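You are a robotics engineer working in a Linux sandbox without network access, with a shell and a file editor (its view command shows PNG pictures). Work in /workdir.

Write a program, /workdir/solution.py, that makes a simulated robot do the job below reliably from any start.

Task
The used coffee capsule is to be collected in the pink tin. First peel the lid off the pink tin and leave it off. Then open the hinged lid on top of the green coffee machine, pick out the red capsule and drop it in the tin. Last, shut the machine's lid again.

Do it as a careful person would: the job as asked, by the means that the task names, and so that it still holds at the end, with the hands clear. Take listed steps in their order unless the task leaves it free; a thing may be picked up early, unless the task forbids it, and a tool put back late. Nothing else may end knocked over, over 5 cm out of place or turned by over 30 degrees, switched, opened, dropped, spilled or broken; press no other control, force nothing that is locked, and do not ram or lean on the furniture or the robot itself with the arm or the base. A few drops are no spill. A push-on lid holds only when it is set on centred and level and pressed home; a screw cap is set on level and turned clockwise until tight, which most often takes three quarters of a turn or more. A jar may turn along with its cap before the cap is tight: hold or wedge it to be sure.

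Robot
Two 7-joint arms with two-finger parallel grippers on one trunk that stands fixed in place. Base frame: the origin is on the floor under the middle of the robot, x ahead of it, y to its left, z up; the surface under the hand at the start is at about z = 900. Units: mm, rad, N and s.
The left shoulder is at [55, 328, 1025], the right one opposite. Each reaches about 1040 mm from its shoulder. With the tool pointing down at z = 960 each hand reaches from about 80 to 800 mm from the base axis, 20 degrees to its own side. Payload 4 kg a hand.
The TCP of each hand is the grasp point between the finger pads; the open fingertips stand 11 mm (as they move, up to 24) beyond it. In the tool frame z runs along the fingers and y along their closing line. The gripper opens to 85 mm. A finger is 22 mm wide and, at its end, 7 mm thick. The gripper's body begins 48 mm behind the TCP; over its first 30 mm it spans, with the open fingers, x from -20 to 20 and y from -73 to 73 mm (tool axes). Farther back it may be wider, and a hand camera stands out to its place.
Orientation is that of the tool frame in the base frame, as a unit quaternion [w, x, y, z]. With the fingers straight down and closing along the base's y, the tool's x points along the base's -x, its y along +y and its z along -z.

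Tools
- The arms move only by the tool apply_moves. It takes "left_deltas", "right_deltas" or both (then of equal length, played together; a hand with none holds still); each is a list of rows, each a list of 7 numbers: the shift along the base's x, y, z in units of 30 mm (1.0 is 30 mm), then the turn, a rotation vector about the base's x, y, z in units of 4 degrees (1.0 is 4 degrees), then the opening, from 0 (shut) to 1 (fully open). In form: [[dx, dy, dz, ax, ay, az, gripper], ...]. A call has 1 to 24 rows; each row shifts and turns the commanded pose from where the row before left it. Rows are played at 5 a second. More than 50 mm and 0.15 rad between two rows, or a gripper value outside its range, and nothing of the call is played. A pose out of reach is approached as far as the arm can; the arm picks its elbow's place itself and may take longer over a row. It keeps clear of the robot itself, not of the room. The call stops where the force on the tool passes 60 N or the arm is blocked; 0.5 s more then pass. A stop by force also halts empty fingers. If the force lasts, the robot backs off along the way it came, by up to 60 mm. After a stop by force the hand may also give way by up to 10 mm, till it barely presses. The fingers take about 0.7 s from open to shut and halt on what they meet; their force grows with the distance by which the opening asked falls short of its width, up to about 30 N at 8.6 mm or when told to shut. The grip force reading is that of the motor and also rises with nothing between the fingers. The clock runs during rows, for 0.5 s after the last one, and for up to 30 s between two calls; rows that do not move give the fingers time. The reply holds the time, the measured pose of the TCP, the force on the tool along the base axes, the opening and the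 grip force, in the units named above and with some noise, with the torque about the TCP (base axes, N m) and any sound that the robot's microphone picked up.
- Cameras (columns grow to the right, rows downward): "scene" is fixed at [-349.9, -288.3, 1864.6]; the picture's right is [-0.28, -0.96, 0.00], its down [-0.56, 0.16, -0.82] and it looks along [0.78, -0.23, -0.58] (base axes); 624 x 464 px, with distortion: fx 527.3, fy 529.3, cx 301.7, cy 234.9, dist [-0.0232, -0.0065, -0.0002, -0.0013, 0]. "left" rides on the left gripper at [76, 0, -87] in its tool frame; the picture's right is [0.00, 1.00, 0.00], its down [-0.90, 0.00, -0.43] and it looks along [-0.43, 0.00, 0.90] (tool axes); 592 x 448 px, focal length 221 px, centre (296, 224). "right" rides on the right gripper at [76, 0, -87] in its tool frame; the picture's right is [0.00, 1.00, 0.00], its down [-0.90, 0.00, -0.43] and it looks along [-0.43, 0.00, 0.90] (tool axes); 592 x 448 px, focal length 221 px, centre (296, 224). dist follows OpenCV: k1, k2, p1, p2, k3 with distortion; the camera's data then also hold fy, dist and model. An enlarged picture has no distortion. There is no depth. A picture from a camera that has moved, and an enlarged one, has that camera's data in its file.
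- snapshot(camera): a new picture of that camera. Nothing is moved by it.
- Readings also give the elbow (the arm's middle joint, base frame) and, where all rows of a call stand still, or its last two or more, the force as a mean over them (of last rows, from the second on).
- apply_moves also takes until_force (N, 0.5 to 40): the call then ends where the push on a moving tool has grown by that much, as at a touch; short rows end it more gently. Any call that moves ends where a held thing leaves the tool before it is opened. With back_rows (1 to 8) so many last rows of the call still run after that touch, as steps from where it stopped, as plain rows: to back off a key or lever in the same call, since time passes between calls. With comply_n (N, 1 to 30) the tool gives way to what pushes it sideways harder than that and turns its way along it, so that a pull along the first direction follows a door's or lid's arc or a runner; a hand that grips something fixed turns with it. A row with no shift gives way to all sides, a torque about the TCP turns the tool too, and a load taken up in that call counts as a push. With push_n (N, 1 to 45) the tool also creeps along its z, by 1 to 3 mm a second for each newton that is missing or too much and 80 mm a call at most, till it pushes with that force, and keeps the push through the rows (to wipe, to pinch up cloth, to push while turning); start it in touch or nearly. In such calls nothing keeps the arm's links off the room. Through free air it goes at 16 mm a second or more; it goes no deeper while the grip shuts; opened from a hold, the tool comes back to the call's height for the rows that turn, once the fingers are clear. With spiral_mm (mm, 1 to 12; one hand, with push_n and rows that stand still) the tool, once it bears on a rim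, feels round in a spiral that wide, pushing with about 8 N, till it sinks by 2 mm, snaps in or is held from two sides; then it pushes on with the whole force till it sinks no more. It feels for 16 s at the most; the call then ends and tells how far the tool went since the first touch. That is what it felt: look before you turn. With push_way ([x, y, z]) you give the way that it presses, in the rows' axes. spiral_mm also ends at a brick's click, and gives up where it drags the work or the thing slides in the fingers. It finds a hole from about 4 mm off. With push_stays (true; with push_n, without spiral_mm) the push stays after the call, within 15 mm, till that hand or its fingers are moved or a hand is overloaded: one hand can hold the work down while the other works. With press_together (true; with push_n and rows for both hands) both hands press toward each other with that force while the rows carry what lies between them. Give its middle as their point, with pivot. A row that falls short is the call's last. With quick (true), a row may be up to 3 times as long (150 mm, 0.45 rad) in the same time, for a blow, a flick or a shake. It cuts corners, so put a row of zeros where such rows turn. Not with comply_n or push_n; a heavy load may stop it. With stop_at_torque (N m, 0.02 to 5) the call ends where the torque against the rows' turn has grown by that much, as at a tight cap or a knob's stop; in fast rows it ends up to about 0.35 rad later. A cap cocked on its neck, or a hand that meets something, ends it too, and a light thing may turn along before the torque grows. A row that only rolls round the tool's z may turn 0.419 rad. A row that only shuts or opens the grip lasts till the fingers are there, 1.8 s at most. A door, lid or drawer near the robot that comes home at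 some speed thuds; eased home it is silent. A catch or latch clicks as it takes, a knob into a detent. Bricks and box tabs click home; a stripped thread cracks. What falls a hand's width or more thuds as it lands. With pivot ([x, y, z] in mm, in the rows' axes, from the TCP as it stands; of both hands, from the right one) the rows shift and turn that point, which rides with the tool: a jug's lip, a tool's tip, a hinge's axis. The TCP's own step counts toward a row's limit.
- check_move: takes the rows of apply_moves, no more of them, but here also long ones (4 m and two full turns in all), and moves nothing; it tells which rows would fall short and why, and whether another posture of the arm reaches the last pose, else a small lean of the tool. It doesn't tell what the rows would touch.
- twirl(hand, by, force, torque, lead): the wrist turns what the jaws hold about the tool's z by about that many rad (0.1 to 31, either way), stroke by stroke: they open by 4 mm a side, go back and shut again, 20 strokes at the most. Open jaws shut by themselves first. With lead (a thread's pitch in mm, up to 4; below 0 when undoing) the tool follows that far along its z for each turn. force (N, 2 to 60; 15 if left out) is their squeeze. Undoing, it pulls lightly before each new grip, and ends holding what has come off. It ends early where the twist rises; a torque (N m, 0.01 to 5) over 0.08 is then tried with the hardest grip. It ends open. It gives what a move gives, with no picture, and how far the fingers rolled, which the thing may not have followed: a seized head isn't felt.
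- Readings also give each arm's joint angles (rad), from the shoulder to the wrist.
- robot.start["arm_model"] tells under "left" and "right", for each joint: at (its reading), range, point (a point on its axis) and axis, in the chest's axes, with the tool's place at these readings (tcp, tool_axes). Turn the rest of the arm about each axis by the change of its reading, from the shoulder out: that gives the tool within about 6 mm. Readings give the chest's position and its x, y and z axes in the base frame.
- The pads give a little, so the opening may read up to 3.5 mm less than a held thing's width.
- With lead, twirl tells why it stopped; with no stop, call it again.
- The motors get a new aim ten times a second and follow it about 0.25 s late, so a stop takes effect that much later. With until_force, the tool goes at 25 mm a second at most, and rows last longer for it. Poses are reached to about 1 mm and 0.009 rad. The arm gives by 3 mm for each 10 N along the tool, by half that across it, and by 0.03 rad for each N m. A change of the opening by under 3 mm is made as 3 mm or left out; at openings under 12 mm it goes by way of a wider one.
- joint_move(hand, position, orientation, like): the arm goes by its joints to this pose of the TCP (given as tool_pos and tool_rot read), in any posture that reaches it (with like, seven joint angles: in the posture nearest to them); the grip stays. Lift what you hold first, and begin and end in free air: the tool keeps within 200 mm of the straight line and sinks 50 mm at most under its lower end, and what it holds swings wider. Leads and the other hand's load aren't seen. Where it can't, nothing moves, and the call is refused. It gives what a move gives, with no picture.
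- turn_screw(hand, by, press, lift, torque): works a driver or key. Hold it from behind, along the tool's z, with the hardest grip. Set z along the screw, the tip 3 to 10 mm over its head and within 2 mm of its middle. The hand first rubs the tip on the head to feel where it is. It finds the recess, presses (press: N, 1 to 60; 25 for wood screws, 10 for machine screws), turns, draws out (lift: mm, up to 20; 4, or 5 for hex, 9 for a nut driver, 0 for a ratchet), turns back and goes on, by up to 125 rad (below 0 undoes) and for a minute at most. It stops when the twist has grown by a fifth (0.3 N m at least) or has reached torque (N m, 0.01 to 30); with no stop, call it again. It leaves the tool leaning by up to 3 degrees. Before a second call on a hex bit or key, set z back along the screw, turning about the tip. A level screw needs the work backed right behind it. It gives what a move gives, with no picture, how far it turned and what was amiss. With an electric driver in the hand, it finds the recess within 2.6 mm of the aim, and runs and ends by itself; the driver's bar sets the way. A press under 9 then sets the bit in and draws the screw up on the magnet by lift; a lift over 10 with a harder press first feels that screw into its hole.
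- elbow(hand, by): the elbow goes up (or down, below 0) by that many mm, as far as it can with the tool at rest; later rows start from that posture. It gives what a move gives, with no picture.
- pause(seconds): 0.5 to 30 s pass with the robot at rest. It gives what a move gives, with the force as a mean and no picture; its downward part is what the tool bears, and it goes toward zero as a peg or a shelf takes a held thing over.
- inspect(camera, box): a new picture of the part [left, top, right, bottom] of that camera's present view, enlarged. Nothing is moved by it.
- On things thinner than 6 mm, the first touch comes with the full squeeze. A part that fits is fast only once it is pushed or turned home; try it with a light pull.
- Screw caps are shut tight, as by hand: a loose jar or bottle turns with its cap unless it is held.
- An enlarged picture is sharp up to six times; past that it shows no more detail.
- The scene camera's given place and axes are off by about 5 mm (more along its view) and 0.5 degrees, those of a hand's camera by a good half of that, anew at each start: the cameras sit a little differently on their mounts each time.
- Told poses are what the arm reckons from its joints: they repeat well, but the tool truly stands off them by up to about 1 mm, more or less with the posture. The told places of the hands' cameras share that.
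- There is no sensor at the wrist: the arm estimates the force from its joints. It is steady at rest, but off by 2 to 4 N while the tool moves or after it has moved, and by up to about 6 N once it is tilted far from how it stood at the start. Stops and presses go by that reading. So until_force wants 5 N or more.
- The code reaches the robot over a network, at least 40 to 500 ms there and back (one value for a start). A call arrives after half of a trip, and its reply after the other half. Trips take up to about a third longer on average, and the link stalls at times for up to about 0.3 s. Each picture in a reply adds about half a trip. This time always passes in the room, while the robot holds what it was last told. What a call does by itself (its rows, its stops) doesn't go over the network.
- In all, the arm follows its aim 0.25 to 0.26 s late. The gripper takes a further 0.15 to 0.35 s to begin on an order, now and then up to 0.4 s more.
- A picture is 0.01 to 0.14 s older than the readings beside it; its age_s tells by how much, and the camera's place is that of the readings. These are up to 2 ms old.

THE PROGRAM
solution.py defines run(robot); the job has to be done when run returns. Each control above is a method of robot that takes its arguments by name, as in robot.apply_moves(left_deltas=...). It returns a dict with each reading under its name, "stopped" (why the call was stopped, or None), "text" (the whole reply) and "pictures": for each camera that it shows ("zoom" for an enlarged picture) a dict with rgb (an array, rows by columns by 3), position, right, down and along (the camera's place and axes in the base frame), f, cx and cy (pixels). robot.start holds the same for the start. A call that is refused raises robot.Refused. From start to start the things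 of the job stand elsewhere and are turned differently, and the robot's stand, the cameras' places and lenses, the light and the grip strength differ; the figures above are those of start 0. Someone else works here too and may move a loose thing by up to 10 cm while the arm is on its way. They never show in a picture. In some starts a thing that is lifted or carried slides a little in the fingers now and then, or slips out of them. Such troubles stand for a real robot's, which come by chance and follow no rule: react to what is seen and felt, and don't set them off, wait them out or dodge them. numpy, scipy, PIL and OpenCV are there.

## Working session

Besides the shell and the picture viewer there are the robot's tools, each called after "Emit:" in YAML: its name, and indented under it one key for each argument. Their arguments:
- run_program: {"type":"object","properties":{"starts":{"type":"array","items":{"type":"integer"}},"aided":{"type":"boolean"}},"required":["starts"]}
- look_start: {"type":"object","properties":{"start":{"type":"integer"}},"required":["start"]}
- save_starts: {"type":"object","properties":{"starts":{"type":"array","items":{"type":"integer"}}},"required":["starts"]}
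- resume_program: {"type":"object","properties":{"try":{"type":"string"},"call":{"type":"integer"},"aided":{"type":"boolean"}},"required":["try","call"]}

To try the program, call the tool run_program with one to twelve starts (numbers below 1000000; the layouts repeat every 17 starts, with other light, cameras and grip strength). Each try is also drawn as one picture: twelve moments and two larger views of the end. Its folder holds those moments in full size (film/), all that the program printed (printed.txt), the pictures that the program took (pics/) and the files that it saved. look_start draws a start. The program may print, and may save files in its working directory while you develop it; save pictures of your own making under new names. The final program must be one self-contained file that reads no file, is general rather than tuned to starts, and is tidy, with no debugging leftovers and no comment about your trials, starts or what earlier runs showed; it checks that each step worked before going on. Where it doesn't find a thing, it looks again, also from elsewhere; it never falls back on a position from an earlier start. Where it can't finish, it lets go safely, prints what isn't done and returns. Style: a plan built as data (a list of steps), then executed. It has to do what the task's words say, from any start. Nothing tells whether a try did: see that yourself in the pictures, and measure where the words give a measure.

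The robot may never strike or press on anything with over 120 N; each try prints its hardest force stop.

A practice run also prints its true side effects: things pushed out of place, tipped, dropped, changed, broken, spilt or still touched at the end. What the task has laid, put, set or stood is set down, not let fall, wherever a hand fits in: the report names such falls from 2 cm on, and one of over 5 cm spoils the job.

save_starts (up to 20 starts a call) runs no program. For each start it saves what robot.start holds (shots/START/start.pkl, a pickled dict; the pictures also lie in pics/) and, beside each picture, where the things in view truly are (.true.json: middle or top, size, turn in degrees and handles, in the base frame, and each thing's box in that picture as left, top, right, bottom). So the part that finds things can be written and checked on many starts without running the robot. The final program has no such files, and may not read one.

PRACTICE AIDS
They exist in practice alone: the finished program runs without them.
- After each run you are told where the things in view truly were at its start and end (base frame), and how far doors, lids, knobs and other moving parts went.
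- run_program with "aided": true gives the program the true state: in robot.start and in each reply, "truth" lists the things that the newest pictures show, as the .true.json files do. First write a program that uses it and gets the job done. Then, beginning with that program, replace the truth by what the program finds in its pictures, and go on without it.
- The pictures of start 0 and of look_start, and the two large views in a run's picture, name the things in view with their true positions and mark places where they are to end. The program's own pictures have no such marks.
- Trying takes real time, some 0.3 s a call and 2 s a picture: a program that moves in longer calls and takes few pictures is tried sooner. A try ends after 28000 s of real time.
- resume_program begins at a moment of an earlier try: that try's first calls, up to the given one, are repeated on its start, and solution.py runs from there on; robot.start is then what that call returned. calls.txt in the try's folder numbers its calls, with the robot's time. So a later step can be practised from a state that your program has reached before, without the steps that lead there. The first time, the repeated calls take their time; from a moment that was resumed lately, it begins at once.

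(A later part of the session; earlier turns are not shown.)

```bash
cd /workdir; cat solution.py; ls runs | tail -5; cat runs/014_start16/printed.txt | head -150
```

```text
import pickle
import numpy as np, cv2
from scipy.spatial.transform import Rotation

UP = np.array([0., 0., 1.])
COUNTER = 900.
TIN_TOP, LID_TOP = COUNTER + 113, COUNTER + 116
WRIST = 310.
HINGE = np.array([0., 0., 1129.]); KNOB = np.array([143.5, 0., 1103.]); SEAT = np.array([49., 0., 1085.])
WORKTOP = np.array([(574, 42), (286, -267), (131, -131), (198, -7), (109, 89), (34, 214), (100, 344), (12, 454), (303, 1016), (795, 722), (479, 131)], np.float32)
rad = np.radians

class Failed(Exception): pass
def unit(v): return np.asarray(v, float) / np.linalg.norm(v)
def heading(a): return np.array([np.cos(a), np.sin(a), 0.])
def bearing(v): return np.arctan2(v[1], v[0])
def turned(v): return Rotation.from_rotvec(v).as_matrix()
def at_height(p, z): return np.array([p[0], p[1], z], float)
def wrap(a, period=2 * np.pi): return (a + period / 2) % period - period / 2
def attitude(yaw, pitch=0.):
    z = heading(yaw) * np.sin(pitch) - UP * np.cos(pitch)
    x = heading(yaw) * np.cos(pitch) + UP * np.sin(pitch)
    return np.stack([x, np.cross(z, x), z], 1)
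def gap(p, a, b):
    p, a, b = p[:2], a[:2], b[:2]
    t = np.clip((p - a) @ (b - a) / max((b - a) @ (b - a), 1e-6), 0, 1)
    return np.linalg.norm(a + t * (b - a) - p)

TRUTH = {}; DATA = []
class Hand:
    def __init__(self, robot, side):
        self.robot, self.side = robot, side
        self.opening = 1.
        self.read(robot.start)
        self.aim = self.pose
        self.shoulder = np.array(robot.start['arm_model'][side]['point'][1]) + robot.start['chest position']
    def read(self, reply):
        w, x, y, z = reply[self.side + '_tool_rot']
        self.pose = np.array(reply[self.side + '_tool_pos']), Rotation.from_quat([x, y, z, w]).as_matrix()
        self.width = reply[self.side + '_gripper_width']
        self.force = np.array(reply[self.side + '_wrist_force'])
        self.joints = reply[self.side + '_joint angles']
        for t in reply.get('truth', []): TRUTH[t['name']] = t
        print(' ', self.side[0], reply['clock'], self.pose[0], 'F', self.force, 'w', self.width, 'q', self.joints, 'el', reply[self.side + '_elbow'], (reply['stopped'] or '')[:110], reply.get('heard') or '')
    def move(self, *poses, step=30., turn=.1, opening=None, touch=None):
        if opening is not None: self.opening = opening
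        rows, (p, R) = [], self.aim
        for q, Q in poses:
            q, Q = (p if q is None else q), (R if Q is None else Q)
            shift, spin = q - p, Rotation.from_matrix(Q @ R.T).as_rotvec()
            n = max(1, int(np.ceil(max(np.linalg.norm(shift) / step, np.linalg.norm(spin) / turn))))
            rows += [[*(shift / n / 30).tolist(), *(np.degrees(spin) / n / 4).tolist(), self.opening]] * n
            p, R = q, Q
        options = {'until_force': touch} if touch else {}
        for i in range(0, len(rows), 24):
            reply = self.robot.apply_moves(**{self.side + '_deltas': rows[i:i + 24]}, **options)
            self.read(reply)
            if reply['stopped']:
                self.aim = self.pose
                return False
        self.aim = p, R
        return True
    def go(self, p=None, R=None, **kw): return self.move((p, R), **kw)
    def shift(self, d, **kw): return self.go(self.aim[0] + d, **kw)
    def jaws(self, opening):
        self.go(opening=opening); return self.width
    def swing(self, p, R, like):
        x, y, z, w = Rotation.from_matrix(R).as_quat().tolist()
        reply = self.robot.joint_move(hand=self.side, position=p.tolist(), orientation=[w, x, y, z], like=[float(a) for a in like])
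        self.read(reply); self.aim = self.pose if reply['stopped'] else (p, R)
    def look(self, tag):
        reply = self.robot.snapshot(camera=self.side)
        for t in reply.get('truth', []): TRUTH[t['name']] = t
        pic = reply['pictures'][self.side]
        DATA.append(dict(tag=tag, pic=pic, pose=self.pose, width=self.width, truth=dict(TRUTH), seen=[t['name'] for t in reply.get('truth', [])]))
        print('  look', tag, [(k, TRUTH[k]['centre'], TRUTH[k].get('tilt', TRUTH[k].get('now'))) for k in ('tea tin', 'lid', ' coffee capsule', 'capsule lid') if k in TRUTH])
        return pic
    def lower(self, z, force=6, step=4):
        for _ in range(3):
            before = self.pose[0][2]
            if self.go(at_height(self.aim[0], z), step=step, touch=force) or before - self.pose[0][2] < 1.5: break
        return self.pose[0][2]

def true_tin(name='tea tin'):
    t = TRUTH[name]; return at_height(t['centre'], 0), rad(t['yaw'])

class Job:
    def __init__(self, robot):
        self.robot = robot
        self.left, self.right = Hand(robot, 'left'), Hand(robot, 'right')
    def place(self, local): return self.origin + turned(UP * self.yaw) @ np.asarray(local, float)
    def local(self, p): return turned(-UP * self.yaw) @ (p - self.origin)
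    def margin(self, p): return cv2.pointPolygonTest(WORKTOP, tuple(map(float, self.local(p)[:2])), True)
    def survey(self):
        r = self.right; b = rad(-45)
        r.swing(at_height(r.shoulder + 430 * heading(b), 1210), attitude(b, rad(60)), [b, -.2, 0, 2, 0, .3, 0])
        r.look('survey')
        m = TRUTH['capsule lid']; self.origin = at_height(m['pivot'], 0); self.yaw = bearing(np.array(m['handles'][0]) - m['pivot'])
        b = bearing(self.place([500, 330, 0]) - r.shoulder)
        r.go(at_height(r.shoulder + 290 * heading(b), 1190), attitude(b, rad(10)))
        r.look('overview')
    def holdable(self, c, h):
        L, R = self.left.shoulder, self.right.shoulder
        for back in (300, 400):
            w = c - back * heading(h)
            if not 350 < np.linalg.norm((w - L)[:2]) < 675 or min(gap(R, L, w), gap(R, w, c)) < 150: return False
            if abs(wrap(h - bearing(w - L))) > rad(75): return False
        return 190 < np.linalg.norm((c - R)[:2]) < 620 and gap(self.place([120, 0, 0]), w, c) > 170
    def station(self, c, yaw):
        best = None
        for dx in range(-300, 401, 20):
            for dy in range(-300, 401, 20):
                s = c + [dx, dy, 0]
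                if (dx or dy) and self.margin(s) < 75: continue
                for k in range(4):
                    for dh in range(-45, 46, 15):
                        h = yaw + k * np.pi / 2 + rad(dh)
                        cost = np.hypot(dx, dy) + abs(dh) * 1.5
                        if (best is None or cost < best[0]) and self.holdable(s, h): best = cost, s, h, h - rad(dh)
        return best
    def lid_spot(self, home, s, h):
        best = None
        for dx in range(-400, 401, 20):
            for dy in range(-400, 401, 20):
                p = s + [dx, dy, 0]
                if self.margin(p) < 70 or gap(p, s, s - 400 * heading(h)) < 165 or gap(p, s, home) < 160: continue
                if not 220 < np.linalg.norm((p - self.right.shoulder)[:2]) < 620 or self.local(p)[1] > 260: continue
                cost = np.hypot(dx, dy)
                if best is None or cost < best[0]: best = cost, p
        return best[1]
    def peel(self):
        r, l = self.right, self.left
        for attempt in range(5):
            c, yaw = true_tin()
            cost, s, h, h0 = self.station(c, yaw); print('station', cost, s, np.degrees([h, h0]))
            h = wrap(h); h0 = wrap(h0)
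            r.go(at_height(c, 1075), attitude(h0)); r.look('tin_mid')
            if np.linalg.norm(true_tin()[0] - c) > 5: continue
            r.go(at_height(c, 1036)); r.look('tin_close')
            if np.linalg.norm(true_tin()[0] - c) > 5: continue
            if r.lower(1013) < 1016 and r.jaws(0) > 78: break
            r.go(at_height(r.aim[0], 1075), opening=1)
        else: raise Failed('lid')
        if cost:
            r.shift(UP * 7, step=3)
            if not r.go(at_height(s, 1020), attitude(h), step=15, turn=.06): raise Failed('carry')
            r.lower(1013)
        R = attitude(h, rad(68)); grip = at_height(s - 15 * heading(h), 945)
        b = bearing(s - l.shoulder); park = l.pose, l.joints
        l.swing(grip - R[:, 2] * 110 + UP * 30, R, [-b, .8, 0, 1.5, 0, -.4, 0])
        l.go(grip - R[:, 2] * 60); l.look('left')
        l.go(grip, step=6, touch=8); l.jaws(0)
        p, Q = r.aim; edge = at_height(p, TIN_TOP) - Q[:, 1] * 40
        T = turned(-Q[:, 0] * rad(5))
        print('peel', edge + T @ (p - edge) - p)
        r.go(edge + T @ (p - edge), T @ Q, turn=.015)
        r.go(at_height(p, 1043), Q, step=4)
        r.look('peeled')
        spot = self.lid_spot(c, s, h); print('spot', spot)
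        if r.go(at_height(spot, 1043), step=20):
            r.go(at_height(spot, 925), step=20); r.lower(910); r.jaws(1); r.shift(UP * 40, step=8)
        r.go(at_height(r.aim[0], 1075), opening=1); r.look('lid_down')
        if cost:
            r.go(at_height(s, 1075)); r.look('open_held'); r.go(at_height(s, 1032)); r.lower(1006); r.jaws(0)
        l.jaws(1); l.go(grip - R[:, 2] * 70, step=10); l.go(grip - R[:, 2] * 110 + UP * 30)
        l.swing(at_height(l.shoulder + 330 * heading(rad(-10)), 1180), attitude(rad(-10), rad(20)), [.2, 0, 0, 1.6, 0, 1.2, 0])
        if cost:
            r.shift(UP * 7, step=3)
            r.go(at_height(c, 1013), attitude(h0), step=15, turn=.06); r.lower(1002); r.jaws(1); r.shift(UP * 30, step=8); r.go(at_height(r.aim[0], 1075))
        r.look('after_peel')
    def knob(self, angle):
        return self.place(HINGE + turned([0, -rad(angle), 0]) @ (KNOB - HINGE))
    def lid_pose(self):
        return attitude(self.yaw + np.pi, rad(80))
    def open(self):
        r = self.right; R = self.lid_pose(); f = heading(self.yaw)
        r.go(at_height(r.aim[0], 1100))
        r.go(self.place([290, 0, 1180]), attitude(self.yaw + np.pi, rad(55))); r.look('machine_high')
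        r.go(self.knob(0) - R[:, 2] * 60, R); r.look('machine_low')
        r.go(self.knob(0) - R[:, 2] * 25, opening=.55, step=15)
        r.go(self.knob(0) - R[:, 2] * 7, step=5, touch=8); r.jaws(0)
        for a0 in (0, 30, 60):
            r.move(*[(self.knob(a) - R[:, 2] * 7, None) for a in np.arange(a0 + 4, a0 + 33, 4)])
        r.jaws(.55); r.shift(-R[:, 2] * 70, step=15); r.look('opened')
    def capsule(self):
        r = self.right; R = attitude(self.yaw + np.pi, rad(84)); f = heading(self.yaw); C = self.place(SEAT)
        r.go(self.place([170, 0, 1200]))
        r.go(self.place([150, 0, 1112]), R); r.look('capsule')
        r.go(at_height(C + f * 14, 1104), step=12, touch=8)
        z = r.lower(1090, step=2); print('ring', z)
        r.shift(UP * .7); r.jaws(0)
        r.shift(UP * 18, step=4); r.shift(f * 130, step=15); r.look('held')
        c, yaw = true_tin(); h = bearing(c - r.shoulder); h += wrap(yaw - h, np.pi / 2)
        if not r.go(at_height(c, 1085), attitude(h), step=20, turn=.08): r.look('lost'); raise Failed('capsule')
        r.look('open_mid')
        c, yaw = true_tin()
        r.go(at_height(c + heading(h) * 6, 1050), step=15); r.look('open_close')
        r.lower(1012, step=6); r.jaws((r.width + 12) / 85); r.shift(UP * 40, step=10)
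        r.go(at_height(c - heading(h) * 70, 1075), opening=1); r.look('dropped')
    def shut(self):
        r = self.right; R = self.lid_pose()
        r.go(at_height(r.aim[0], 1100))
        r.go(self.place([230, 0, 1230]), R); r.look('to_shut')
        r.go(self.knob(92) - R[:, 2] * 70, opening=.55)
        r.go(self.knob(92) - R[:, 2] * 7, step=8, touch=8); r.jaws(0)
        for a0 in (92, 64, 36):
            r.move(*[(self.knob(a) - R[:, 2] * 7, None) for a in np.arange(a0 - 4, a0 - 29, -4)])
        r.move(*[(self.knob(a) - R[:, 2] * 7, None) for a in np.arange(7, -3, -1)], touch=8)
        r.jaws(.55); r.shift(-R[:, 2] * 80, step=15); r.look('shut')

def run(robot):
    np.set_printoptions(precision=1, suppress=True, linewidth=200)
    job = Job(robot)
    try:
        for step in (job.survey, job.peel, job.open, job.capsule, job.shut):
            print(step.__name__); step()
    finally:
        pickle.dump(DATA, open('data.pkl', 'wb'))
009_start16
010_start16
011_start16
012_start16
014_start16
  l 0.0 [ 373.9  335.1 1129.3] F [0. 0. 0.] w 85.3 q [-1.114, 0.611, -1.922, 1.569, 0.583, 1.77, 2.395] el [152.1, 549.1, 1373.0]  
  r 0.0 [ 373.4 -336.  1128.8] F [0. 0. 0.] w 85.3 q [-1.89, -0.328, -1.384, 1.569, -0.325, 1.632, -2.646] el [93.9, -191.9, 1421.0]  
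survey
  r 8.6 [ 359.4 -632.1 1210.1] F [1.5 3.  1.4] w 85.3 q [-0.752, -0.372, 0.033, 2.108, 0.017, 0.358, -0.007] el [-54.8, -230.0, 1417.1]  
  look survey [('tea tin', [350.0, -464.0, 956.0], 0), ('lid', [350.0, -464.0, 1007.0], 0), ('capsule lid', [777.0, -532.0, 1113.0], -0.0)]
  r 11.8 [ 302.9 -477.8 1189.7] F [4.  2.2 0.9] w 85.3 q [-0.656, -0.187, -0.077, 1.576, -0.019, 1.576, 0.035] el [-5.9, -286.0, 1437.9]  
  look overview [('tea tin', [350.0, -464.0, 956.0], 0), ('lid', [350.0, -464.0, 1007.0], 0), ('capsule lid', [777.0, -532.0, 1113.0], -0.0)]
peel
station 0.0 [ 350. -464.    0.] [298. 298.]
  r 14.4 [ 350.  -464.6 1074.9] F [2.2 1.2 1.9] w 85.3 q [-0.625, 0.031, -0.194, 1.737, 0.007, 1.374, -0.651] el [65.9, -341.1, 1445.1]  
  look tin_mid [('tea tin', [350.0, -464.0, 956.0], 0), ('lid', [350.0, -464.0, 1007.0], 0), ('capsule lid', [777.0, -532.0, 1113.0], -0.0)]
  r 16.1 [ 349.4 -464.9 1035.1] F [ 1.3 -0.2 -0.4] w 85.3 q [-0.62, 0.058, -0.19, 1.838, 0.012, 1.248, -0.654] el [75.9, -348.0, 1445.0]  
  look tin_close [('tea tin', [350.0, -464.0, 956.0], 0), ('lid', [350.0, -464.0, 1007.0], 0), ('capsule lid', [777.0, -532.0, 1113.0], -0.0)]
  r 18.5 [ 349.4 -464.8 1012.8] F [ 0.3  1.3 -0.6] w 85.3 q [-0.616, 0.077, -0.19, 1.894, 0.016, 1.171, -0.66] el [82.0, -353.0, 1444.0]  
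  r 20.4 [ 349.5 -465.  1013.7] F [1.2 0.7 0. ] w 81.7 q [-0.618, 0.075, -0.188, 1.895, 0.012, 1.169, -0.654] el [81.0, -352.0, 1444.0]  
  l 28.9 [ 295.  -360.6 1016. ] F [0.1 3.3 1.9] w 85.3 q [1.489, 0.614, 0.216, 1.815, -0.379, -0.459, 0.141] el [85.0, 87.9, 1368.0]  
  l 30.2 [ 317.3 -401.9  968. ] F [-1.7  4.9  2.9] w 85.3 q [1.431, 0.773, 0.18, 1.682, -0.34, -0.485, 0.106] el [106.0, 39.0, 1324.9]  
  look left [('tea tin', [349.0, -464.0, 956.0], 0), ('lid', [349.0, -464.0, 1007.0], 0), ('capsule lid', [777.0, -532.0, 1113.0], -0.0)]
  l 33.9 [ 342.9 -450.4  945.3] F [-1.4  3.7  2.7] w 85.3 q [1.4, 0.899, 0.183, 1.478, -0.344, -0.403, 0.11] el [121.9, 6.0, 1285.9]  
  l 35.8 [ 341.4 -450.5  945.8] F [-3.9  2.6  3. ] w 73.4 q [1.401, 0.897, 0.183, 1.48, -0.344, -0.403, 0.11] el [121.0, 5.9, 1286.0]  
peel [0.1 0.1 3.5]
  r 37.8 [ 351.8 -464.5 1015.9] F [ 3.2 -0.2 -4.8] w 81.7 q [-0.585, 0.098, -0.202, 1.862, 0.059, 1.211, -0.719] el [89.9, -357.1, 1444.2]  
  r 40.0 [ 349.3 -464.3 1043.8] F [1.1 0.3 0.9] w 81.7 q [-0.611, 0.049, -0.182, 1.82, 0.01, 1.272, -0.654] el [72.8, -344.9, 1444.9]  pop
  look peeled [('tea tin', [352.0, -464.0, 957.0], 0), ('lid', [349.0, -464.0, 1037.0], 0), ('capsule lid', [777.0, -532.0, 1113.0], -0.0)]
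spot [ 470. -584.    0.]
  r 43.1 [ 469.2 -584.4 1042.6] F [ 1.4  1.  -0.1] w 81.7 q [-0.667, 0.435, -0.173, 1.319, 0.073, 1.396, -0.585] el [195.1, -442.9, 1407.1]  
  r 45.1 [ 469.5 -583.6  925.4] F [1.9 2.7 0.3] w 81.7 q [-0.653, 0.527, -0.147, 1.566, 0.086, 1.056, -0.597] el [223.8, -462.1, 1388.9]  
  r 46.7 [ 469.6 -583.8  918.6] F [1.1 0.1 1.2] w 81.7 q [-0.651, 0.536, -0.143, 1.574, 0.086, 1.038, -0.597] el [226.9, -464.1, 1386.9] stopped in row 4 (right hand): the force on the tool changed by as much as was asked; the commanded pose now l 
  r 48.0 [ 469.6 -583.8  918.6] F [0.8 0.  1.1] w 81.7 q [-0.649, 0.534, -0.143, 1.574, 0.086, 1.038, -0.597] el [226.9, -464.1, 1386.9] stopped in row 3 (right hand): the force on the tool changed by as much as was asked; the commanded pose now l 
  r 49.4 [ 469.6 -583.8  918.6] F [0.9 0.  0.9] w 85.3 q [-0.649, 0.536, -0.143, 1.574, 0.086, 1.038, -0.597] el [226.9, -464.1, 1386.9]  
  r 51.2 [ 469.8 -584.5  959. ] F [0.8 0.6 1.2] w 85.3 q [-0.649, 0.49, -0.141, 1.506, 0.073, 1.148, -0.586] el [214.1, -454.0, 1396.0]  
  r 53.0 [ 469.7 -584.1 1075.4] F [0.7 0.6 2. ] w 85.3 q [-0.637, 0.417, -0.129, 1.236, 0.052, 1.491, -0.565] el [192.9, -434.9, 1410.1]  
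  look lid_down [('tea tin', [351.0, -464.0, 957.0], 0), ('lid', [469.0, -583.0, 909.0], 0), ('capsule lid', [777.0, -532.0, 1113.0], -0.0)]
  l 55.0 [ 342.5 -450.   945.8] F [-0.6  3.1  2.7] w 85.3 q [1.393, 0.897, 0.175, 1.48, -0.337, -0.405, 0.105] el [123.9, 7.0, 1287.0]  
  l 57.2 [ 311.6 -393.1  971.8] F [-1.3  3.   2.1] w 85.3 q [1.431, 0.75, 0.168, 1.717, -0.34, -0.499, 0.106] el [106.0, 45.8, 1331.9]  
  l 58.6 [ 294.4 -360.1 1016.2] F [-1.3  3.5  2.8] w 85.3 q [1.477, 0.611, 0.199, 1.819, -0.379, -0.463, 0.145] el [88.1, 89.0, 1369.1]  
  l 64.7 [ 380.3  275.8 1180. ] F [-1.2  0.4  0.2] w 85.3 q [0.052, -0.222, -0.07, 1.677, -0.038, 1.337, 0.051] el [-32.9, 340.0, 1435.0]  
  look after_peel [('tea tin', [351.0, -464.0, 956.0], 0), ('lid', [469.0, -583.0, 909.0], 0), ('capsule lid', [777.0, -532.0, 1113.0], -0.0)]
open
  r 66.2 [ 469.8 -584.3 1077.1] F [1.2 1.2 0.6] w 85.3 q [-0.635, 0.419, -0.127, 1.229, 0.052, 1.497, -0.565] el [194.0, -435.0, 1410.0] stopped in row 1 (right hand): the arm was blocked (forearm on something outside); the commanded pose is now t 
  r 69.8 [ 620.7 -367.7 1180.2] F [2.4 2.7 0.9] w 85.3 q [0.204, 0.274, -0.206, 1.532, 1.052, 1.169, -1.573] el [170.9, -312.1, 1429.9]  
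  look machine_high [('tea tin', [351.0, -464.0, 956.0], 0), ('lid', [469.0, -583.0, 909.0], 0), ('capsule lid', [777.0, -532.0, 1113.0], -0.0)]
  r 72.0 [ 680.2 -430.8 1114. ] F [1.6 5.3 0.5] w 85.3 q [0.248, 0.52, -0.054, 1.834, 1.787, 1.145, -2.358] el [263.1, -284.0, 1390.1]  
  look machine_low [('tea tin', [351.0, -464.0, 956.0], 0), ('lid', [469.0, -583.0, 909.0], 0), ('capsule lid', [777.0, -532.0, 1113.0], -0.0)]
  r 74.6 [ 703.8 -455.3 1107.4] F [1.3 3.6 0.7] w 47.2 q [0.195, 0.559, -0.033, 1.784, 1.831, 1.086, -2.358] el [280.0, -292.0, 1381.9]  
  r 76.2 [ 716.4 -469.2 1104.1] F [ 3.6  2.6 -0.9] w 47.2 q [0.168, 0.581, -0.023, 1.754, 1.852, 1.056, -2.356] el [287.9, -297.1, 1376.9]  
  r 78.1 [ 716.6 -468.  1104.7] F [4.5 2.6 0.9] w 23.8 q [0.169, 0.579, -0.024, 1.754, 1.852, 1.056, -2.356] el [287.9, -297.1, 1376.9]  
  r 80.5 [ 721.8 -474.  1184.7] F [ 6.   3.2 -2.7] w 23.8 q [0.148, 0.471, -0.033, 1.632, 1.723, 0.997, -2.087] el [250.0, -307.0, 1400.1]  
  r 82.9 [ 753.3 -507.5 1243.8] F [ 3.2  4.  -2.6] w 23.8 q [0.073, 0.469, -0.028, 1.426, 1.607, 0.902, -1.84] el [250.0, -321.9, 1399.9]  
  r 85.3 [ 800.2 -558.  1271.2] F [ 2.7  5.5 -7.8] w 23.8 q [-0.03, 0.56, -0.033, 1.18, 1.492, 0.81, -1.623] el [283.0, -341.9, 1381.1]  
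  r 86.8 [ 799.6 -558.6 1275.7] F [2.1 3.5 2.1] w 46.8 q [-0.028, 0.557, -0.028, 1.183, 1.508, 0.806, -1.642] el [282.1, -341.1, 1382.0]  
  r 88.8 [ 752.7 -508.1 1287. ] F [0.5 2.6 1.3] w 46.8 q [0.07, 0.442, -0.033, 1.337, 1.525, 0.906, -1.7] el [238.8, -323.2, 1405.2]  
  look opened [('tea tin', [351.0, -464.0, 956.0], 0), ('lid', [469.0, -583.0, 909.0], 0), (' coffee capsule', [787.0, -543.0, 1085.0], 0), ('capsule lid', [813.0, -571.0, 1194.0], 94.7)]
capsule
  r 90.8 [ 702.1 -454.1 1200.7] F [ 1.5  2.  -1.2] w 46.8 q [0.202, 0.421, -0.028, 1.665, 1.691, 1.038, -2.072] el [230.1, -301.0, 1409.0]  
  r 92.4 [ 716.2 -468.8 1112.5] F [-0.4  3.4  2.1] w 46.8 q [0.199, 0.599, 0.014, 1.778, 1.92, 1.105, -2.435] el [293.0, -288.0, 1372.0]  
  look capsule [('tea tin', [351.0, -464.0, 956.0], 0), ('lid', [469.0, -583.0, 909.0], 0), (' coffee capsule', [787.0, -543.0, 1085.0], 0), ('capsule lid', [813.0, -571.0, 1194.0], 94.7)]
  r 97.2 [ 776.  -533.2 1104.9] F [1.5 3.4 0.5] w 46.8 q [0.072, 0.7, 0.049, 1.597, 1.993, 0.958, -2.405] el [331.1, -315.9, 1347.0]  
  r 99.2 [ 775.2 -532.6 1099.3] F [0.2 1.8 3.2] w 46.8 q [0.073, 0.709, 0.049, 1.606, 2.007, 0.969, -2.428] el [334.1, -315.2, 1344.1] stopped in row 6 (right hand): the force on the tool changed by as much as was asked; the commanded pose now l 
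  r 101.1 [ 775.1 -532.6 1099.2] F [1.8 1.4 3.2] w 46.8 q [0.073, 0.712, 0.049, 1.607, 2.012, 0.976, -2.436] el [335.1, -315.0, 1343.1] stopped in row 5 (right hand): the force on the tool changed by as much as was asked; the commanded pose now l 
ring 1099.2
  r 102.0 [ 775.2 -532.5 1099.4] F [1.3 3.6 0.4] w 46.8 q [0.072, 0.707, 0.047, 1.602, 1.998, 0.965, -2.416] el [332.9, -316.0, 1344.9]  
  r 104.0 [ 775.7 -532.6 1099.8] F [2.2 3.1 0.2] w 25.9 q [0.072, 0.707, 0.047, 1.602, 2.002, 0.963, -2.417] el [332.9, -316.0, 1344.9]  
  r 105.8 [ 775.5 -532.6 1118. ] F [-0.2  2.9  1. ] w 25.9 q [0.07, 0.677, 0.045, 1.587, 1.976, 0.946, -2.368] el [324.1, -317.0, 1352.1]  
  r 108.3 [ 686.1 -437.8 1118.1] F [1.7 3.5 0.5] w 25.9 q [0.258, 0.552, -0.019, 1.85, 1.868, 1.18, -2.431] el [274.1, -279.0, 1383.0]  
  look held [('tea tin', [351.0, -464.0, 956.0], 0), ('lid', [469.0, -583.0, 909.0], 0), (' coffee capsule', [697.0, -448.0, 1104.0], 0), ('capsule lid', [813.0, -571.0, 1194.0], 94.7)]
  r 113.4 [ 349.5 -464.1 1085.2] F [ 1.2  0.6 -1.3] w 25.9 q [-0.319, 0.021, 0.127, 1.712, -0.009, 1.414, -0.634] el [67.8, -338.0, 1445.0]  
  look open_mid [('tea tin', [351.0, -464.0, 956.0], 0), ('lid', [469.0, -583.0, 909.0], 0), (' coffee capsule', [344.0, -453.0, 1068.0], 85), ('capsule lid', [813.0, -571.0, 1194.0], 94.7)]
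  r 115.2 [ 352.6 -469.9 1049.6] F [ 1.1  0.5 -0.3] w 25.9 q [-0.326, 0.054, 0.134, 1.792, -0.01, 1.302, -0.616] el [81.2, -343.3, 1444.9]  
  look open_close [('tea tin', [351.0, -464.0, 956.0], 0), ('lid', [469.0, -583.0, 909.0], 0), (' coffee capsule', [346.0, -458.0, 1033.0], 85), ('capsule lid', [813.0, -571.0, 1194.0], 94.7)]
  r 118.0 [ 352.8 -469.5 1012.4] F [0.8 0.9 0.5] w 25.9 q [-0.328, 0.084, 0.134, 1.887, -0.016, 1.18, -0.611] el [93.0, -346.8, 1444.0]  
  r 119.4 [ 352.9 -469.4 1012.6] F [1.4 1.1 0.2] w 38.5 q [-0.328, 0.084, 0.134, 1.885, -0.016, 1.18, -0.613] el [91.9, -347.0, 1444.0]  
  r 121.0 [ 352.4 -469.6 1052.9] F [2.3 0.9 1.1] w 38.5 q [-0.323, 0.049, 0.136, 1.787, -0.01, 1.311, -0.616] el [78.9, -342.0, 1445.0]  
  r 122.9 [ 317.2 -402.3 1075.1] F [1.6 0.6 0.8] w 85.0 q [-0.237, -0.098, 0.042, 1.857, 0.0, 1.386, -0.801] el [19.0, -326.0, 1444.0]  
  look dropped [('tea tin', [351.0, -464.0, 956.0], 0), ('lid', [469.0, -583.0, 909.0], 0), (' coffee capsule', [343.0, -454.0, 925.0], 45), ('capsule lid', [813.0, -571.0, 1194.0], 94.7)]
shut
  r 124.3 [ 317.  -402.3 1100.8] F [ 1.1  1.  -0.9] w 85.0 q [-0.236, -0.108, 0.042, 1.784, 0.0, 1.468, -0.803] el [14.9, -325.0, 1442.9]  
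  r 128.9 [ 661.5 -412.5 1230.6] F [ 1.7  3.5 -0.5] w 85.0 q [0.173, 0.339, -0.225, 1.684, 1.621, 1.196, -1.974] el [197.0, -311.9, 1422.1]  
  look to_shut [('tea tin', [351.0, -464.0, 956.0], 0), ('lid', [469.0, -583.0, 909.0], 0), (' coffee capsule', [343.0, -454.0, 925.0], 45), ('capsule lid', [813.0, -571.0, 1194.0], 94.7)]
  r 131.3 [ 757.  -514.7 1285.8] F [0.7 2.5 1.3] w 46.8 q [-0.045, 0.461, -0.197, 1.307, 1.564, 0.953, -1.667] el [245.9, -344.1, 1401.9]  
  r 134.8 [ 799.1 -559.9 1275.1] F [0.  2.3 2.4] w 46.8 q [-0.11, 0.564, -0.173, 1.173, 1.557, 0.86, -1.618] el [282.0, -359.9, 1381.1]  
  r 136.9 [ 800.5 -557.9 1275. ] F [3.2 4.9 1.5] w 23.8 q [-0.108, 0.565, -0.173, 1.171, 1.559, 0.857, -1.618] el [282.0, -359.9, 1381.1]  
  r 139.1 [ 755.8 -510.6 1250.3] F [3.5 4.1 3.7] w 23.8 q [-0.019, 0.475, -0.161, 1.407, 1.646, 0.939, -1.817] el [250.8, -338.9, 1400.2]  
  r 141.3 [ 724.3 -476.7 1196.4] F [1.9 6.9 3.2] w 23.8 q [0.037, 0.468, -0.183, 1.607, 1.749, 1.038, -2.044] el [248.9, -329.0, 1401.1]  
  r 143.5 [ 715.  -466.7 1126.5] F [ 5.1  6.8 -0.3] w 23.8 q [0.072, 0.546, -0.168, 1.737, 1.854, 1.1, -2.272] el [278.0, -319.9, 1385.2]  
  r 146.3 [ 716.4 -468.4 1108.8] F [3.8 4.6 2.8] w 23.8 q [0.073, 0.578, -0.161, 1.756, 1.887, 1.112, -2.327] el [288.8, -319.0, 1377.9] stopped in row 10 (right hand): the force on the tool changed by as much as was asked; the commanded pose now  click
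  r 148.1 [ 715.3 -470.1 1109.1] F [0.3 2.1 2.6] w 46.8 q [0.072, 0.576, -0.162, 1.747, 1.869, 1.112, -2.311] el [287.9, -319.0, 1378.0]  
  r 150.2 [ 660.9 -412.1 1123. ] F [1.7 1.6 2.6] w 46.8 q [0.19, 0.49, -0.211, 1.859, 1.763, 1.246, -2.316] el [254.0, -298.2, 1397.0]  
  look shut [('tea tin', [351.0, -464.0, 956.0], 0), ('lid', [469.0, -583.0, 909.0], 0), (' coffee capsule', [343.0, -454.0, 925.0], 45), ('capsule lid', [776.0, -532.0, 1113.0], 0.0)]
```

```bash
cd /workdir; cat geo.py lib.py cal.py mont.py; ls runs/014_start16 runs/014_start16/pics runs/014_start16/film
```

```text
import numpy as np, cv2, pickle, json
def load(s): return pickle.load(open(f'/workdir/shots/{s}/start.pkl','rb'))
def loadpic(path):
    d=json.load(open(path.replace('.png','.json')))
    d={k:(np.array(v) if isinstance(v,list) else v) for k,v in d.items()}
    d['rgb']=cv2.imread(path)[:,:,::-1].copy()
    return d
def proj(c,P):
    P=np.asarray(P,float)-c['position']
    z=P@c['along']; x=P@c['right']/z; y=P@c['down']/z
    if 'dist' in c:
        k1,k2,p1,p2,k3=c['dist']; r=x*x+y*y; g=1+k1*r+k2*r*r+k3*r**3
        x,y=x*g+2*p1*x*y+p2*(r+2*x*x), y*g+p1*(r+2*y*y)+2*p2*x*y
    return np.stack([c['f']*x+c['cx'],c.get('fy',c['f'])*y+c['cy']],-1)
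def ray(c,uv):
    uv=np.asarray(uv,float)
    x=(uv[...,0]-c['cx'])/c['f']; y=(uv[...,1]-c['cy'])/c.get('fy',c['f'])
    if 'dist' in c:
        k1,k2,p1,p2,k3=c['dist']; x0,y0=x,y
        for _ in range(8):
            r=x*x+y*y; g=1+k1*r+k2*r*r+k3*r**3
            x,y=(x0-2*p1*x*y-p2*(r+2*x*x))/g,(y0-p1*(r+2*y*y)-2*p2*x*y)/g
    return x[...,None]*c['right']+y[...,None]*c['down']+c['along']
def onz(c,uv,z):
    d=ray(c,uv); return c['position']+d*((z-c['position'][2])/d[...,2])[...,None]
def tri(obs):
    A=np.zeros((3,3)); b=np.zeros(3)
    for c,uv in obs:
        d=ray(c,uv); d/=np.linalg.norm(d); M=np.eye(3)-np.outer(d,d); A+=M; b+=M@c['position']
    return np.linalg.solve(A,b)
def ortho(c,z,x0,x1,y0,y1,res):
    xs=np.arange(x1,x0,-res); ys=np.arange(y1,y0,-res)
    X,Y=np.meshgrid(xs,ys,indexing='ij')
    uv=proj(c,np.stack([X,Y,np.full_like(X,z,dtype=float)],-1)).astype(np.float32)
    return cv2.remap(c['rgb'],uv[...,0],uv[...,1],cv2.INTER_LINEAR)
import numpy as np, cv2
from scipy.spatial.transform import Rotation as Rot
UP=np.array([0,0,1.])
def unit(v): v=np.asarray(v,float); return v/np.linalg.norm(v)
def hd(a): return np.array([np.cos(a),np.sin(a),0.])
def rv(v): return Rot.from_rotvec(v).as_matrix()
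def logr(R): return Rot.from_matrix(R).as_rotvec()
def quat2R(q): return Rot.from_quat([q[1],q[2],q[3],q[0]]).as_matrix()
def R2quat(R): q=Rot.from_matrix(R).as_quat(); return [float(q[3]),float(q[0]),float(q[1]),float(q[2])]
def frame(z,x):
    z=unit(z); x=np.asarray(x,float); x=unit(x-z*(x@z)); return np.stack([x,np.cross(z,x),z],1)
def tool(yaw,pitch,flip=False):
    """fingers lean from straight down by pitch toward heading yaw; camera on the near/under side unless flip"""
    z=hd(yaw)*np.sin(pitch)-UP*np.cos(pitch); x=-hd(yaw)*np.cos(pitch)-UP*np.sin(pitch)
    return frame(z,-x if flip else x)
def rod(a,t):
    K=np.array([[0,-a[2],a[1]],[a[2],0,-a[0]],[-a[1],a[0],0]]); return np.eye(3)+np.sin(t)*K+(1-np.cos(t))*K@K
class Arm:
    def __init__(s,start,hand):
        m=start['arm_model'][hand]; C=np.array(start['chest axes']).T; o=np.array(start['chest position'])
        s.at=np.array(m['at']); s.lim=np.array(m['range']); s.P=np.array(m['point'])@C.T+o
        s.A=np.array([unit(a) for a in m['axis']])@C.T; s.tcp=C@np.array(m['tcp'])+o
        s.R=C@np.array(m['tool_axes']).T
    def fk(s,q):
        R=np.eye(3); t=np.zeros(3); P=[];A=[]
        for i in range(7):
            P.append(R@s.P[i]+t); A.append(R@s.A[i])
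            Q=rod(s.A[i],q[i]-s.at[i]); t=t+R@(s.P[i]-Q@s.P[i]); R=R@Q
        return R@s.tcp+t,R@s.R,np.array(P),np.array(A)
    def ik(s,p,R,q,n=60):
        q=np.array(q,float)
        for _ in range(n):
            tp,tR,P,A=s.fk(q)
            e=np.r_[(p-tp)/300,logr(R@tR.T)]
            if np.linalg.norm(e)<1e-3: return q
            J=np.r_[np.cross(A,tp-P).T/300,A.T]
            d=J.T@np.linalg.solve(J@J.T+1e-3*np.eye(6),e)
            q=np.clip(q+d*min(1,.4/np.abs(d).max()),s.lim[:,0]+.03,s.lim[:,1]-.03)
        return None
class Bot:
    def __init__(s,robot):
        s.r=robot; s.last=robot.start; s.verbose=True
        s.grip={h:min(1,s.last[h+'_gripper_width']/85) for h in('left','right')}
        s.truth={}; s.note(robot.start)
    def note(s,r):
        if 'right_tool_pos' in r: s.last=r
        for t in r.get('truth',[]) or []: s.truth[t['name']]=t
        return r
    def pose(s,h): return np.array(s.last[h+'_tool_pos']),quat2R(s.last[h+'_tool_rot'])
    def q(s,h): return np.array(s.last[h+'_joint angles'])
    def show(s,h,tag=''):
        l=s.last
        print(tag,h,'t',l['clock'],'p',l[h+'_tool_pos'],'F',l[h+'_wrist_force'],'T',l[h+'_ft_torque'],'w',l[h+'_gripper_width'],'gf',l[h+'_finger_force'],'q',l[h+'_joint angles'],'el',l[h+'_elbow'],'STOP '+str(l['stopped']) if l['stopped'] else '', *[x for x in l['text'].split('\n') if 'sound' in x or 'heard' in x])
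    def rows(s,h,poses,step,turn,grip):
        p,R=s.pose(h); rows=[]
        for p2,R2 in poses:
            p2=p if p2 is None else np.asarray(p2,float); R2=R if R2 is None else R2
            d=p2-p; w=logr(R2@R.T); n=max(1,int(np.ceil(max(np.linalg.norm(d)/step,np.linalg.norm(w)/turn))))
            rows+=[[*(d/n/30).tolist(),*(np.degrees(w)/n/4).tolist(),grip]]*n; p,R=p2,R2
        return rows
    def path(s,h,poses,step=35,turn=.12,grip=None,tag='',hold=0,**kw):
        if grip is not None: s.grip[h]=grip
        rows=s.rows(h,poses,step,turn,s.grip[h])+[[0,0,0,0,0,0,s.grip[h]]]*hold
        for i in range(0,len(rows),24):
            r=s.note(s.r.apply_moves(**{h+'_deltas':rows[i:i+24]},**kw))
            if r['stopped']: break
        if s.verbose: s.show(h,tag)
        return r
    def go(s,h,p=None,R=None,**kw): return s.path(h,[(p,R)],**kw)
    def by(s,h,d,**kw): return s.go(h,s.pose(h)[0]+np.asarray(d,float),**kw)
    def jaws(s,h,g,tag='jaws'):
        s.grip[h]=g; r=s.note(s.r.apply_moves(**{h+'_deltas':[[0,0,0,0,0,0,g]]})); s.show(h,tag); return r
    def joint(s,h,p,R,like=None,tag='joint'):
        kw={} if like is None else {'like':[float(x) for x in like]}
        r=s.note(s.r.joint_move(hand=h,position=[float(x) for x in p],orientation=R2quat(R),**kw)); s.show(h,tag); return r
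    def snap(s,c): return s.note(s.r.snapshot(camera=c))['pictures'][c]
    def zoom(s,c,box): return s.note(s.r.inspect(camera=c,box=[int(b) for b in box]))['pictures']['zoom']
    def zoomat(s,c,P,rad,pic=None):
        from geo import proj
        pic=pic or s.snap(c); u=proj(pic,P); r=rad*pic['f']/((np.asarray(P)-pic['position'])@pic['along'])
        H,W=pic['rgb'].shape[:2]
        return s.zoom(c,[max(0,u[0]-r*W/H),max(0,u[1]-r),min(W,u[0]+r*W/H),min(H,u[1]+r)])
from geo import *
from lib import *
from mont import mont
import glob,os
from scipy.optimize import minimize
from scipy.ndimage import map_coordinates
np.set_printoptions(precision=2,suppress=True,linewidth=200)
def pad_edges(yi=42.65,yo=49.5,zt=11,ch=1.5,xh=11):
    # segments (a,b) for the +y finger
    return [((xh,yo-.5,zt-ch),(xh,yi+1.,zt-ch),5),((xh-ch-1,yi,zt),(-xh+ch+1,yi,zt),10),((-xh,yi,zt-ch-2),(-xh,yi,-20),14),((xh,yo,zt-ch-1),(xh,yo,0),4)]
def samples(E):
    P=[];D=[]
    for a,b,n in E:
        for sg in(1,-1):
            A=np.array(a)*[1,sg,1];B=np.array(b)*[1,sg,1]
            if sg<0:A,B=B,A
            P+=list(np.linspace(A,B,n));D+=[unit(B-A)]*n
    return np.array(P),np.array(D)
def fit(c,p,R,E):
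    P,D=samples(E); P=P@R.T+p; D=D@R.T
    g=np.sqrt(c['rgb'].astype(np.float32).mean(2)+4)
    uv=proj(c,P); t=proj(c,P+D)-uv; n=np.c_[t[:,1],-t[:,0]]/np.linalg.norm(t,axis=1)[:,None]
    def sc(T,w):
        uv=proj(c,P[None]-(T@R.T)[:,None])
        f=lambda q:map_coordinates(g,[q[...,1],q[...,0]],order=1,mode='nearest')
        return np.tanh(np.abs(f(uv+n*w)-f(uv-n*w))/2.5).mean(1)
    best=np.zeros(3)
    for step,k,w in[(1,11,1.8),(.3,4,1.0),(.1,4,.8)]:
        a=np.arange(-k,k+1)*step; T=best+np.stack(np.meshgrid(a,a,a),-1).reshape(-1,3); s=sc(T,w); best=T[s.argmax()]
    return best,s.max(),proj(c,P-R@best)
if __name__=='__main__':
    out=[];ims=[]
    for s in sorted(map(int,os.listdir('shots'))):
        d=load(s)
        for h in('right','left'):
            c=d['pictures'][h]; p=np.array(d[h+'_tool_pos']); R=quat2R(d[h+'_tool_rot'])
            T,sc,uv=fit(c,p,R,pad_edges()); out.append([*T,sc])
            if h=='right':
                k=3; im=cv2.resize(c['rgb'][235:375,170:422,::-1],None,fx=k,fy=k,interpolation=cv2.INTER_CUBIC)
                for q in (uv-[170,235]+.5)*k-.5: cv2.circle(im,np.int32(q*16),16,(0,255,0),-1,cv2.LINE_AA,4)
                ims.append(im)
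    out=np.array(out); print(out[0::2].T);print(out[1::2].T); print(out[0::2].mean(0),out[1::2].mean(0),out.std(0))
    mont(ims[:6],2,'v/a.png')
import cv2, numpy as np, sys
def mont(ims, cols, out, labels=None):
    h=max(i.shape[0] for i in ims); w=max(i.shape[1] for i in ims)
    rows=(len(ims)+cols-1)//cols
    M=np.zeros((rows*h,cols*w,3),np.uint8)
    for k,i in enumerate(ims):
        i=i.copy()
        if labels: cv2.putText(i,str(labels[k]),(5,18),0,0.6,(0,255,255),2)
        M[k//cols*h:k//cols*h+i.shape[0],k%cols*w:k%cols*w+i.shape[1]]=i
    cv2.imwrite(out,M)
if __name__=='__main__':
    out=sys.argv[1]; cols=int(sys.argv[2]); fs=sys.argv[3:]
    mont([cv2.imread(f) for f in fs],cols,out,[f[-28:] for f in fs])
runs/014_start16:
calls.txt
data.pkl
film
film.png
pics
printed.txt
solution.py

runs/014_start16/film:
00_0s.png
01_14s.png
02_29s.png
03_40s.png
04_51s.png
05_65s.png
06_76s.png
07_89s.png
08_104s.png
09_119s.png
10_137s.png
11_151s.png

runs/014_start16/pics:
000_left.json
000_left.png
000_right.json
000_right.png
000_scene.json
000_scene.png
003_right.json
003_right.png
005_right.json
005_right.png
008_right.json
008_right.png
010_right.json
010_right.png
017_left.json
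017_left.png
024_right.json
024_right.png
034_right.json
034_right.png
041_right.json
041_right.png
045_right.json
045_right.png
047_right.json
047_right.png
059_right.json
059_right.png
062_right.json
062_right.png
072_right.json
072_right.png
075_right.json
075_right.png
077_right.json
077_right.png
083_right.json
083_right.png
087_right.json
087_right.png
099_right.json
099_right.png
```

```bash
cd /workdir; P=runs/014_start16/pics; python3 mont.py v/a.png 3 $P/003_right.png $P/005_right.png $P/008_right.png $P/010_right.png $P/017_left.png $P/024_right.png $P/034_right.png $P/041_right.png $P/045_right.png; python3 mont.py v/b.png 3 $P/047_right.png $P/059_right.png $P/062_right.png $P/072_right.png $P/075_right.png $P/077_right.png $P/083_right.png $P/087_right.png $P/099_right.png
```

```text
(no output)
```

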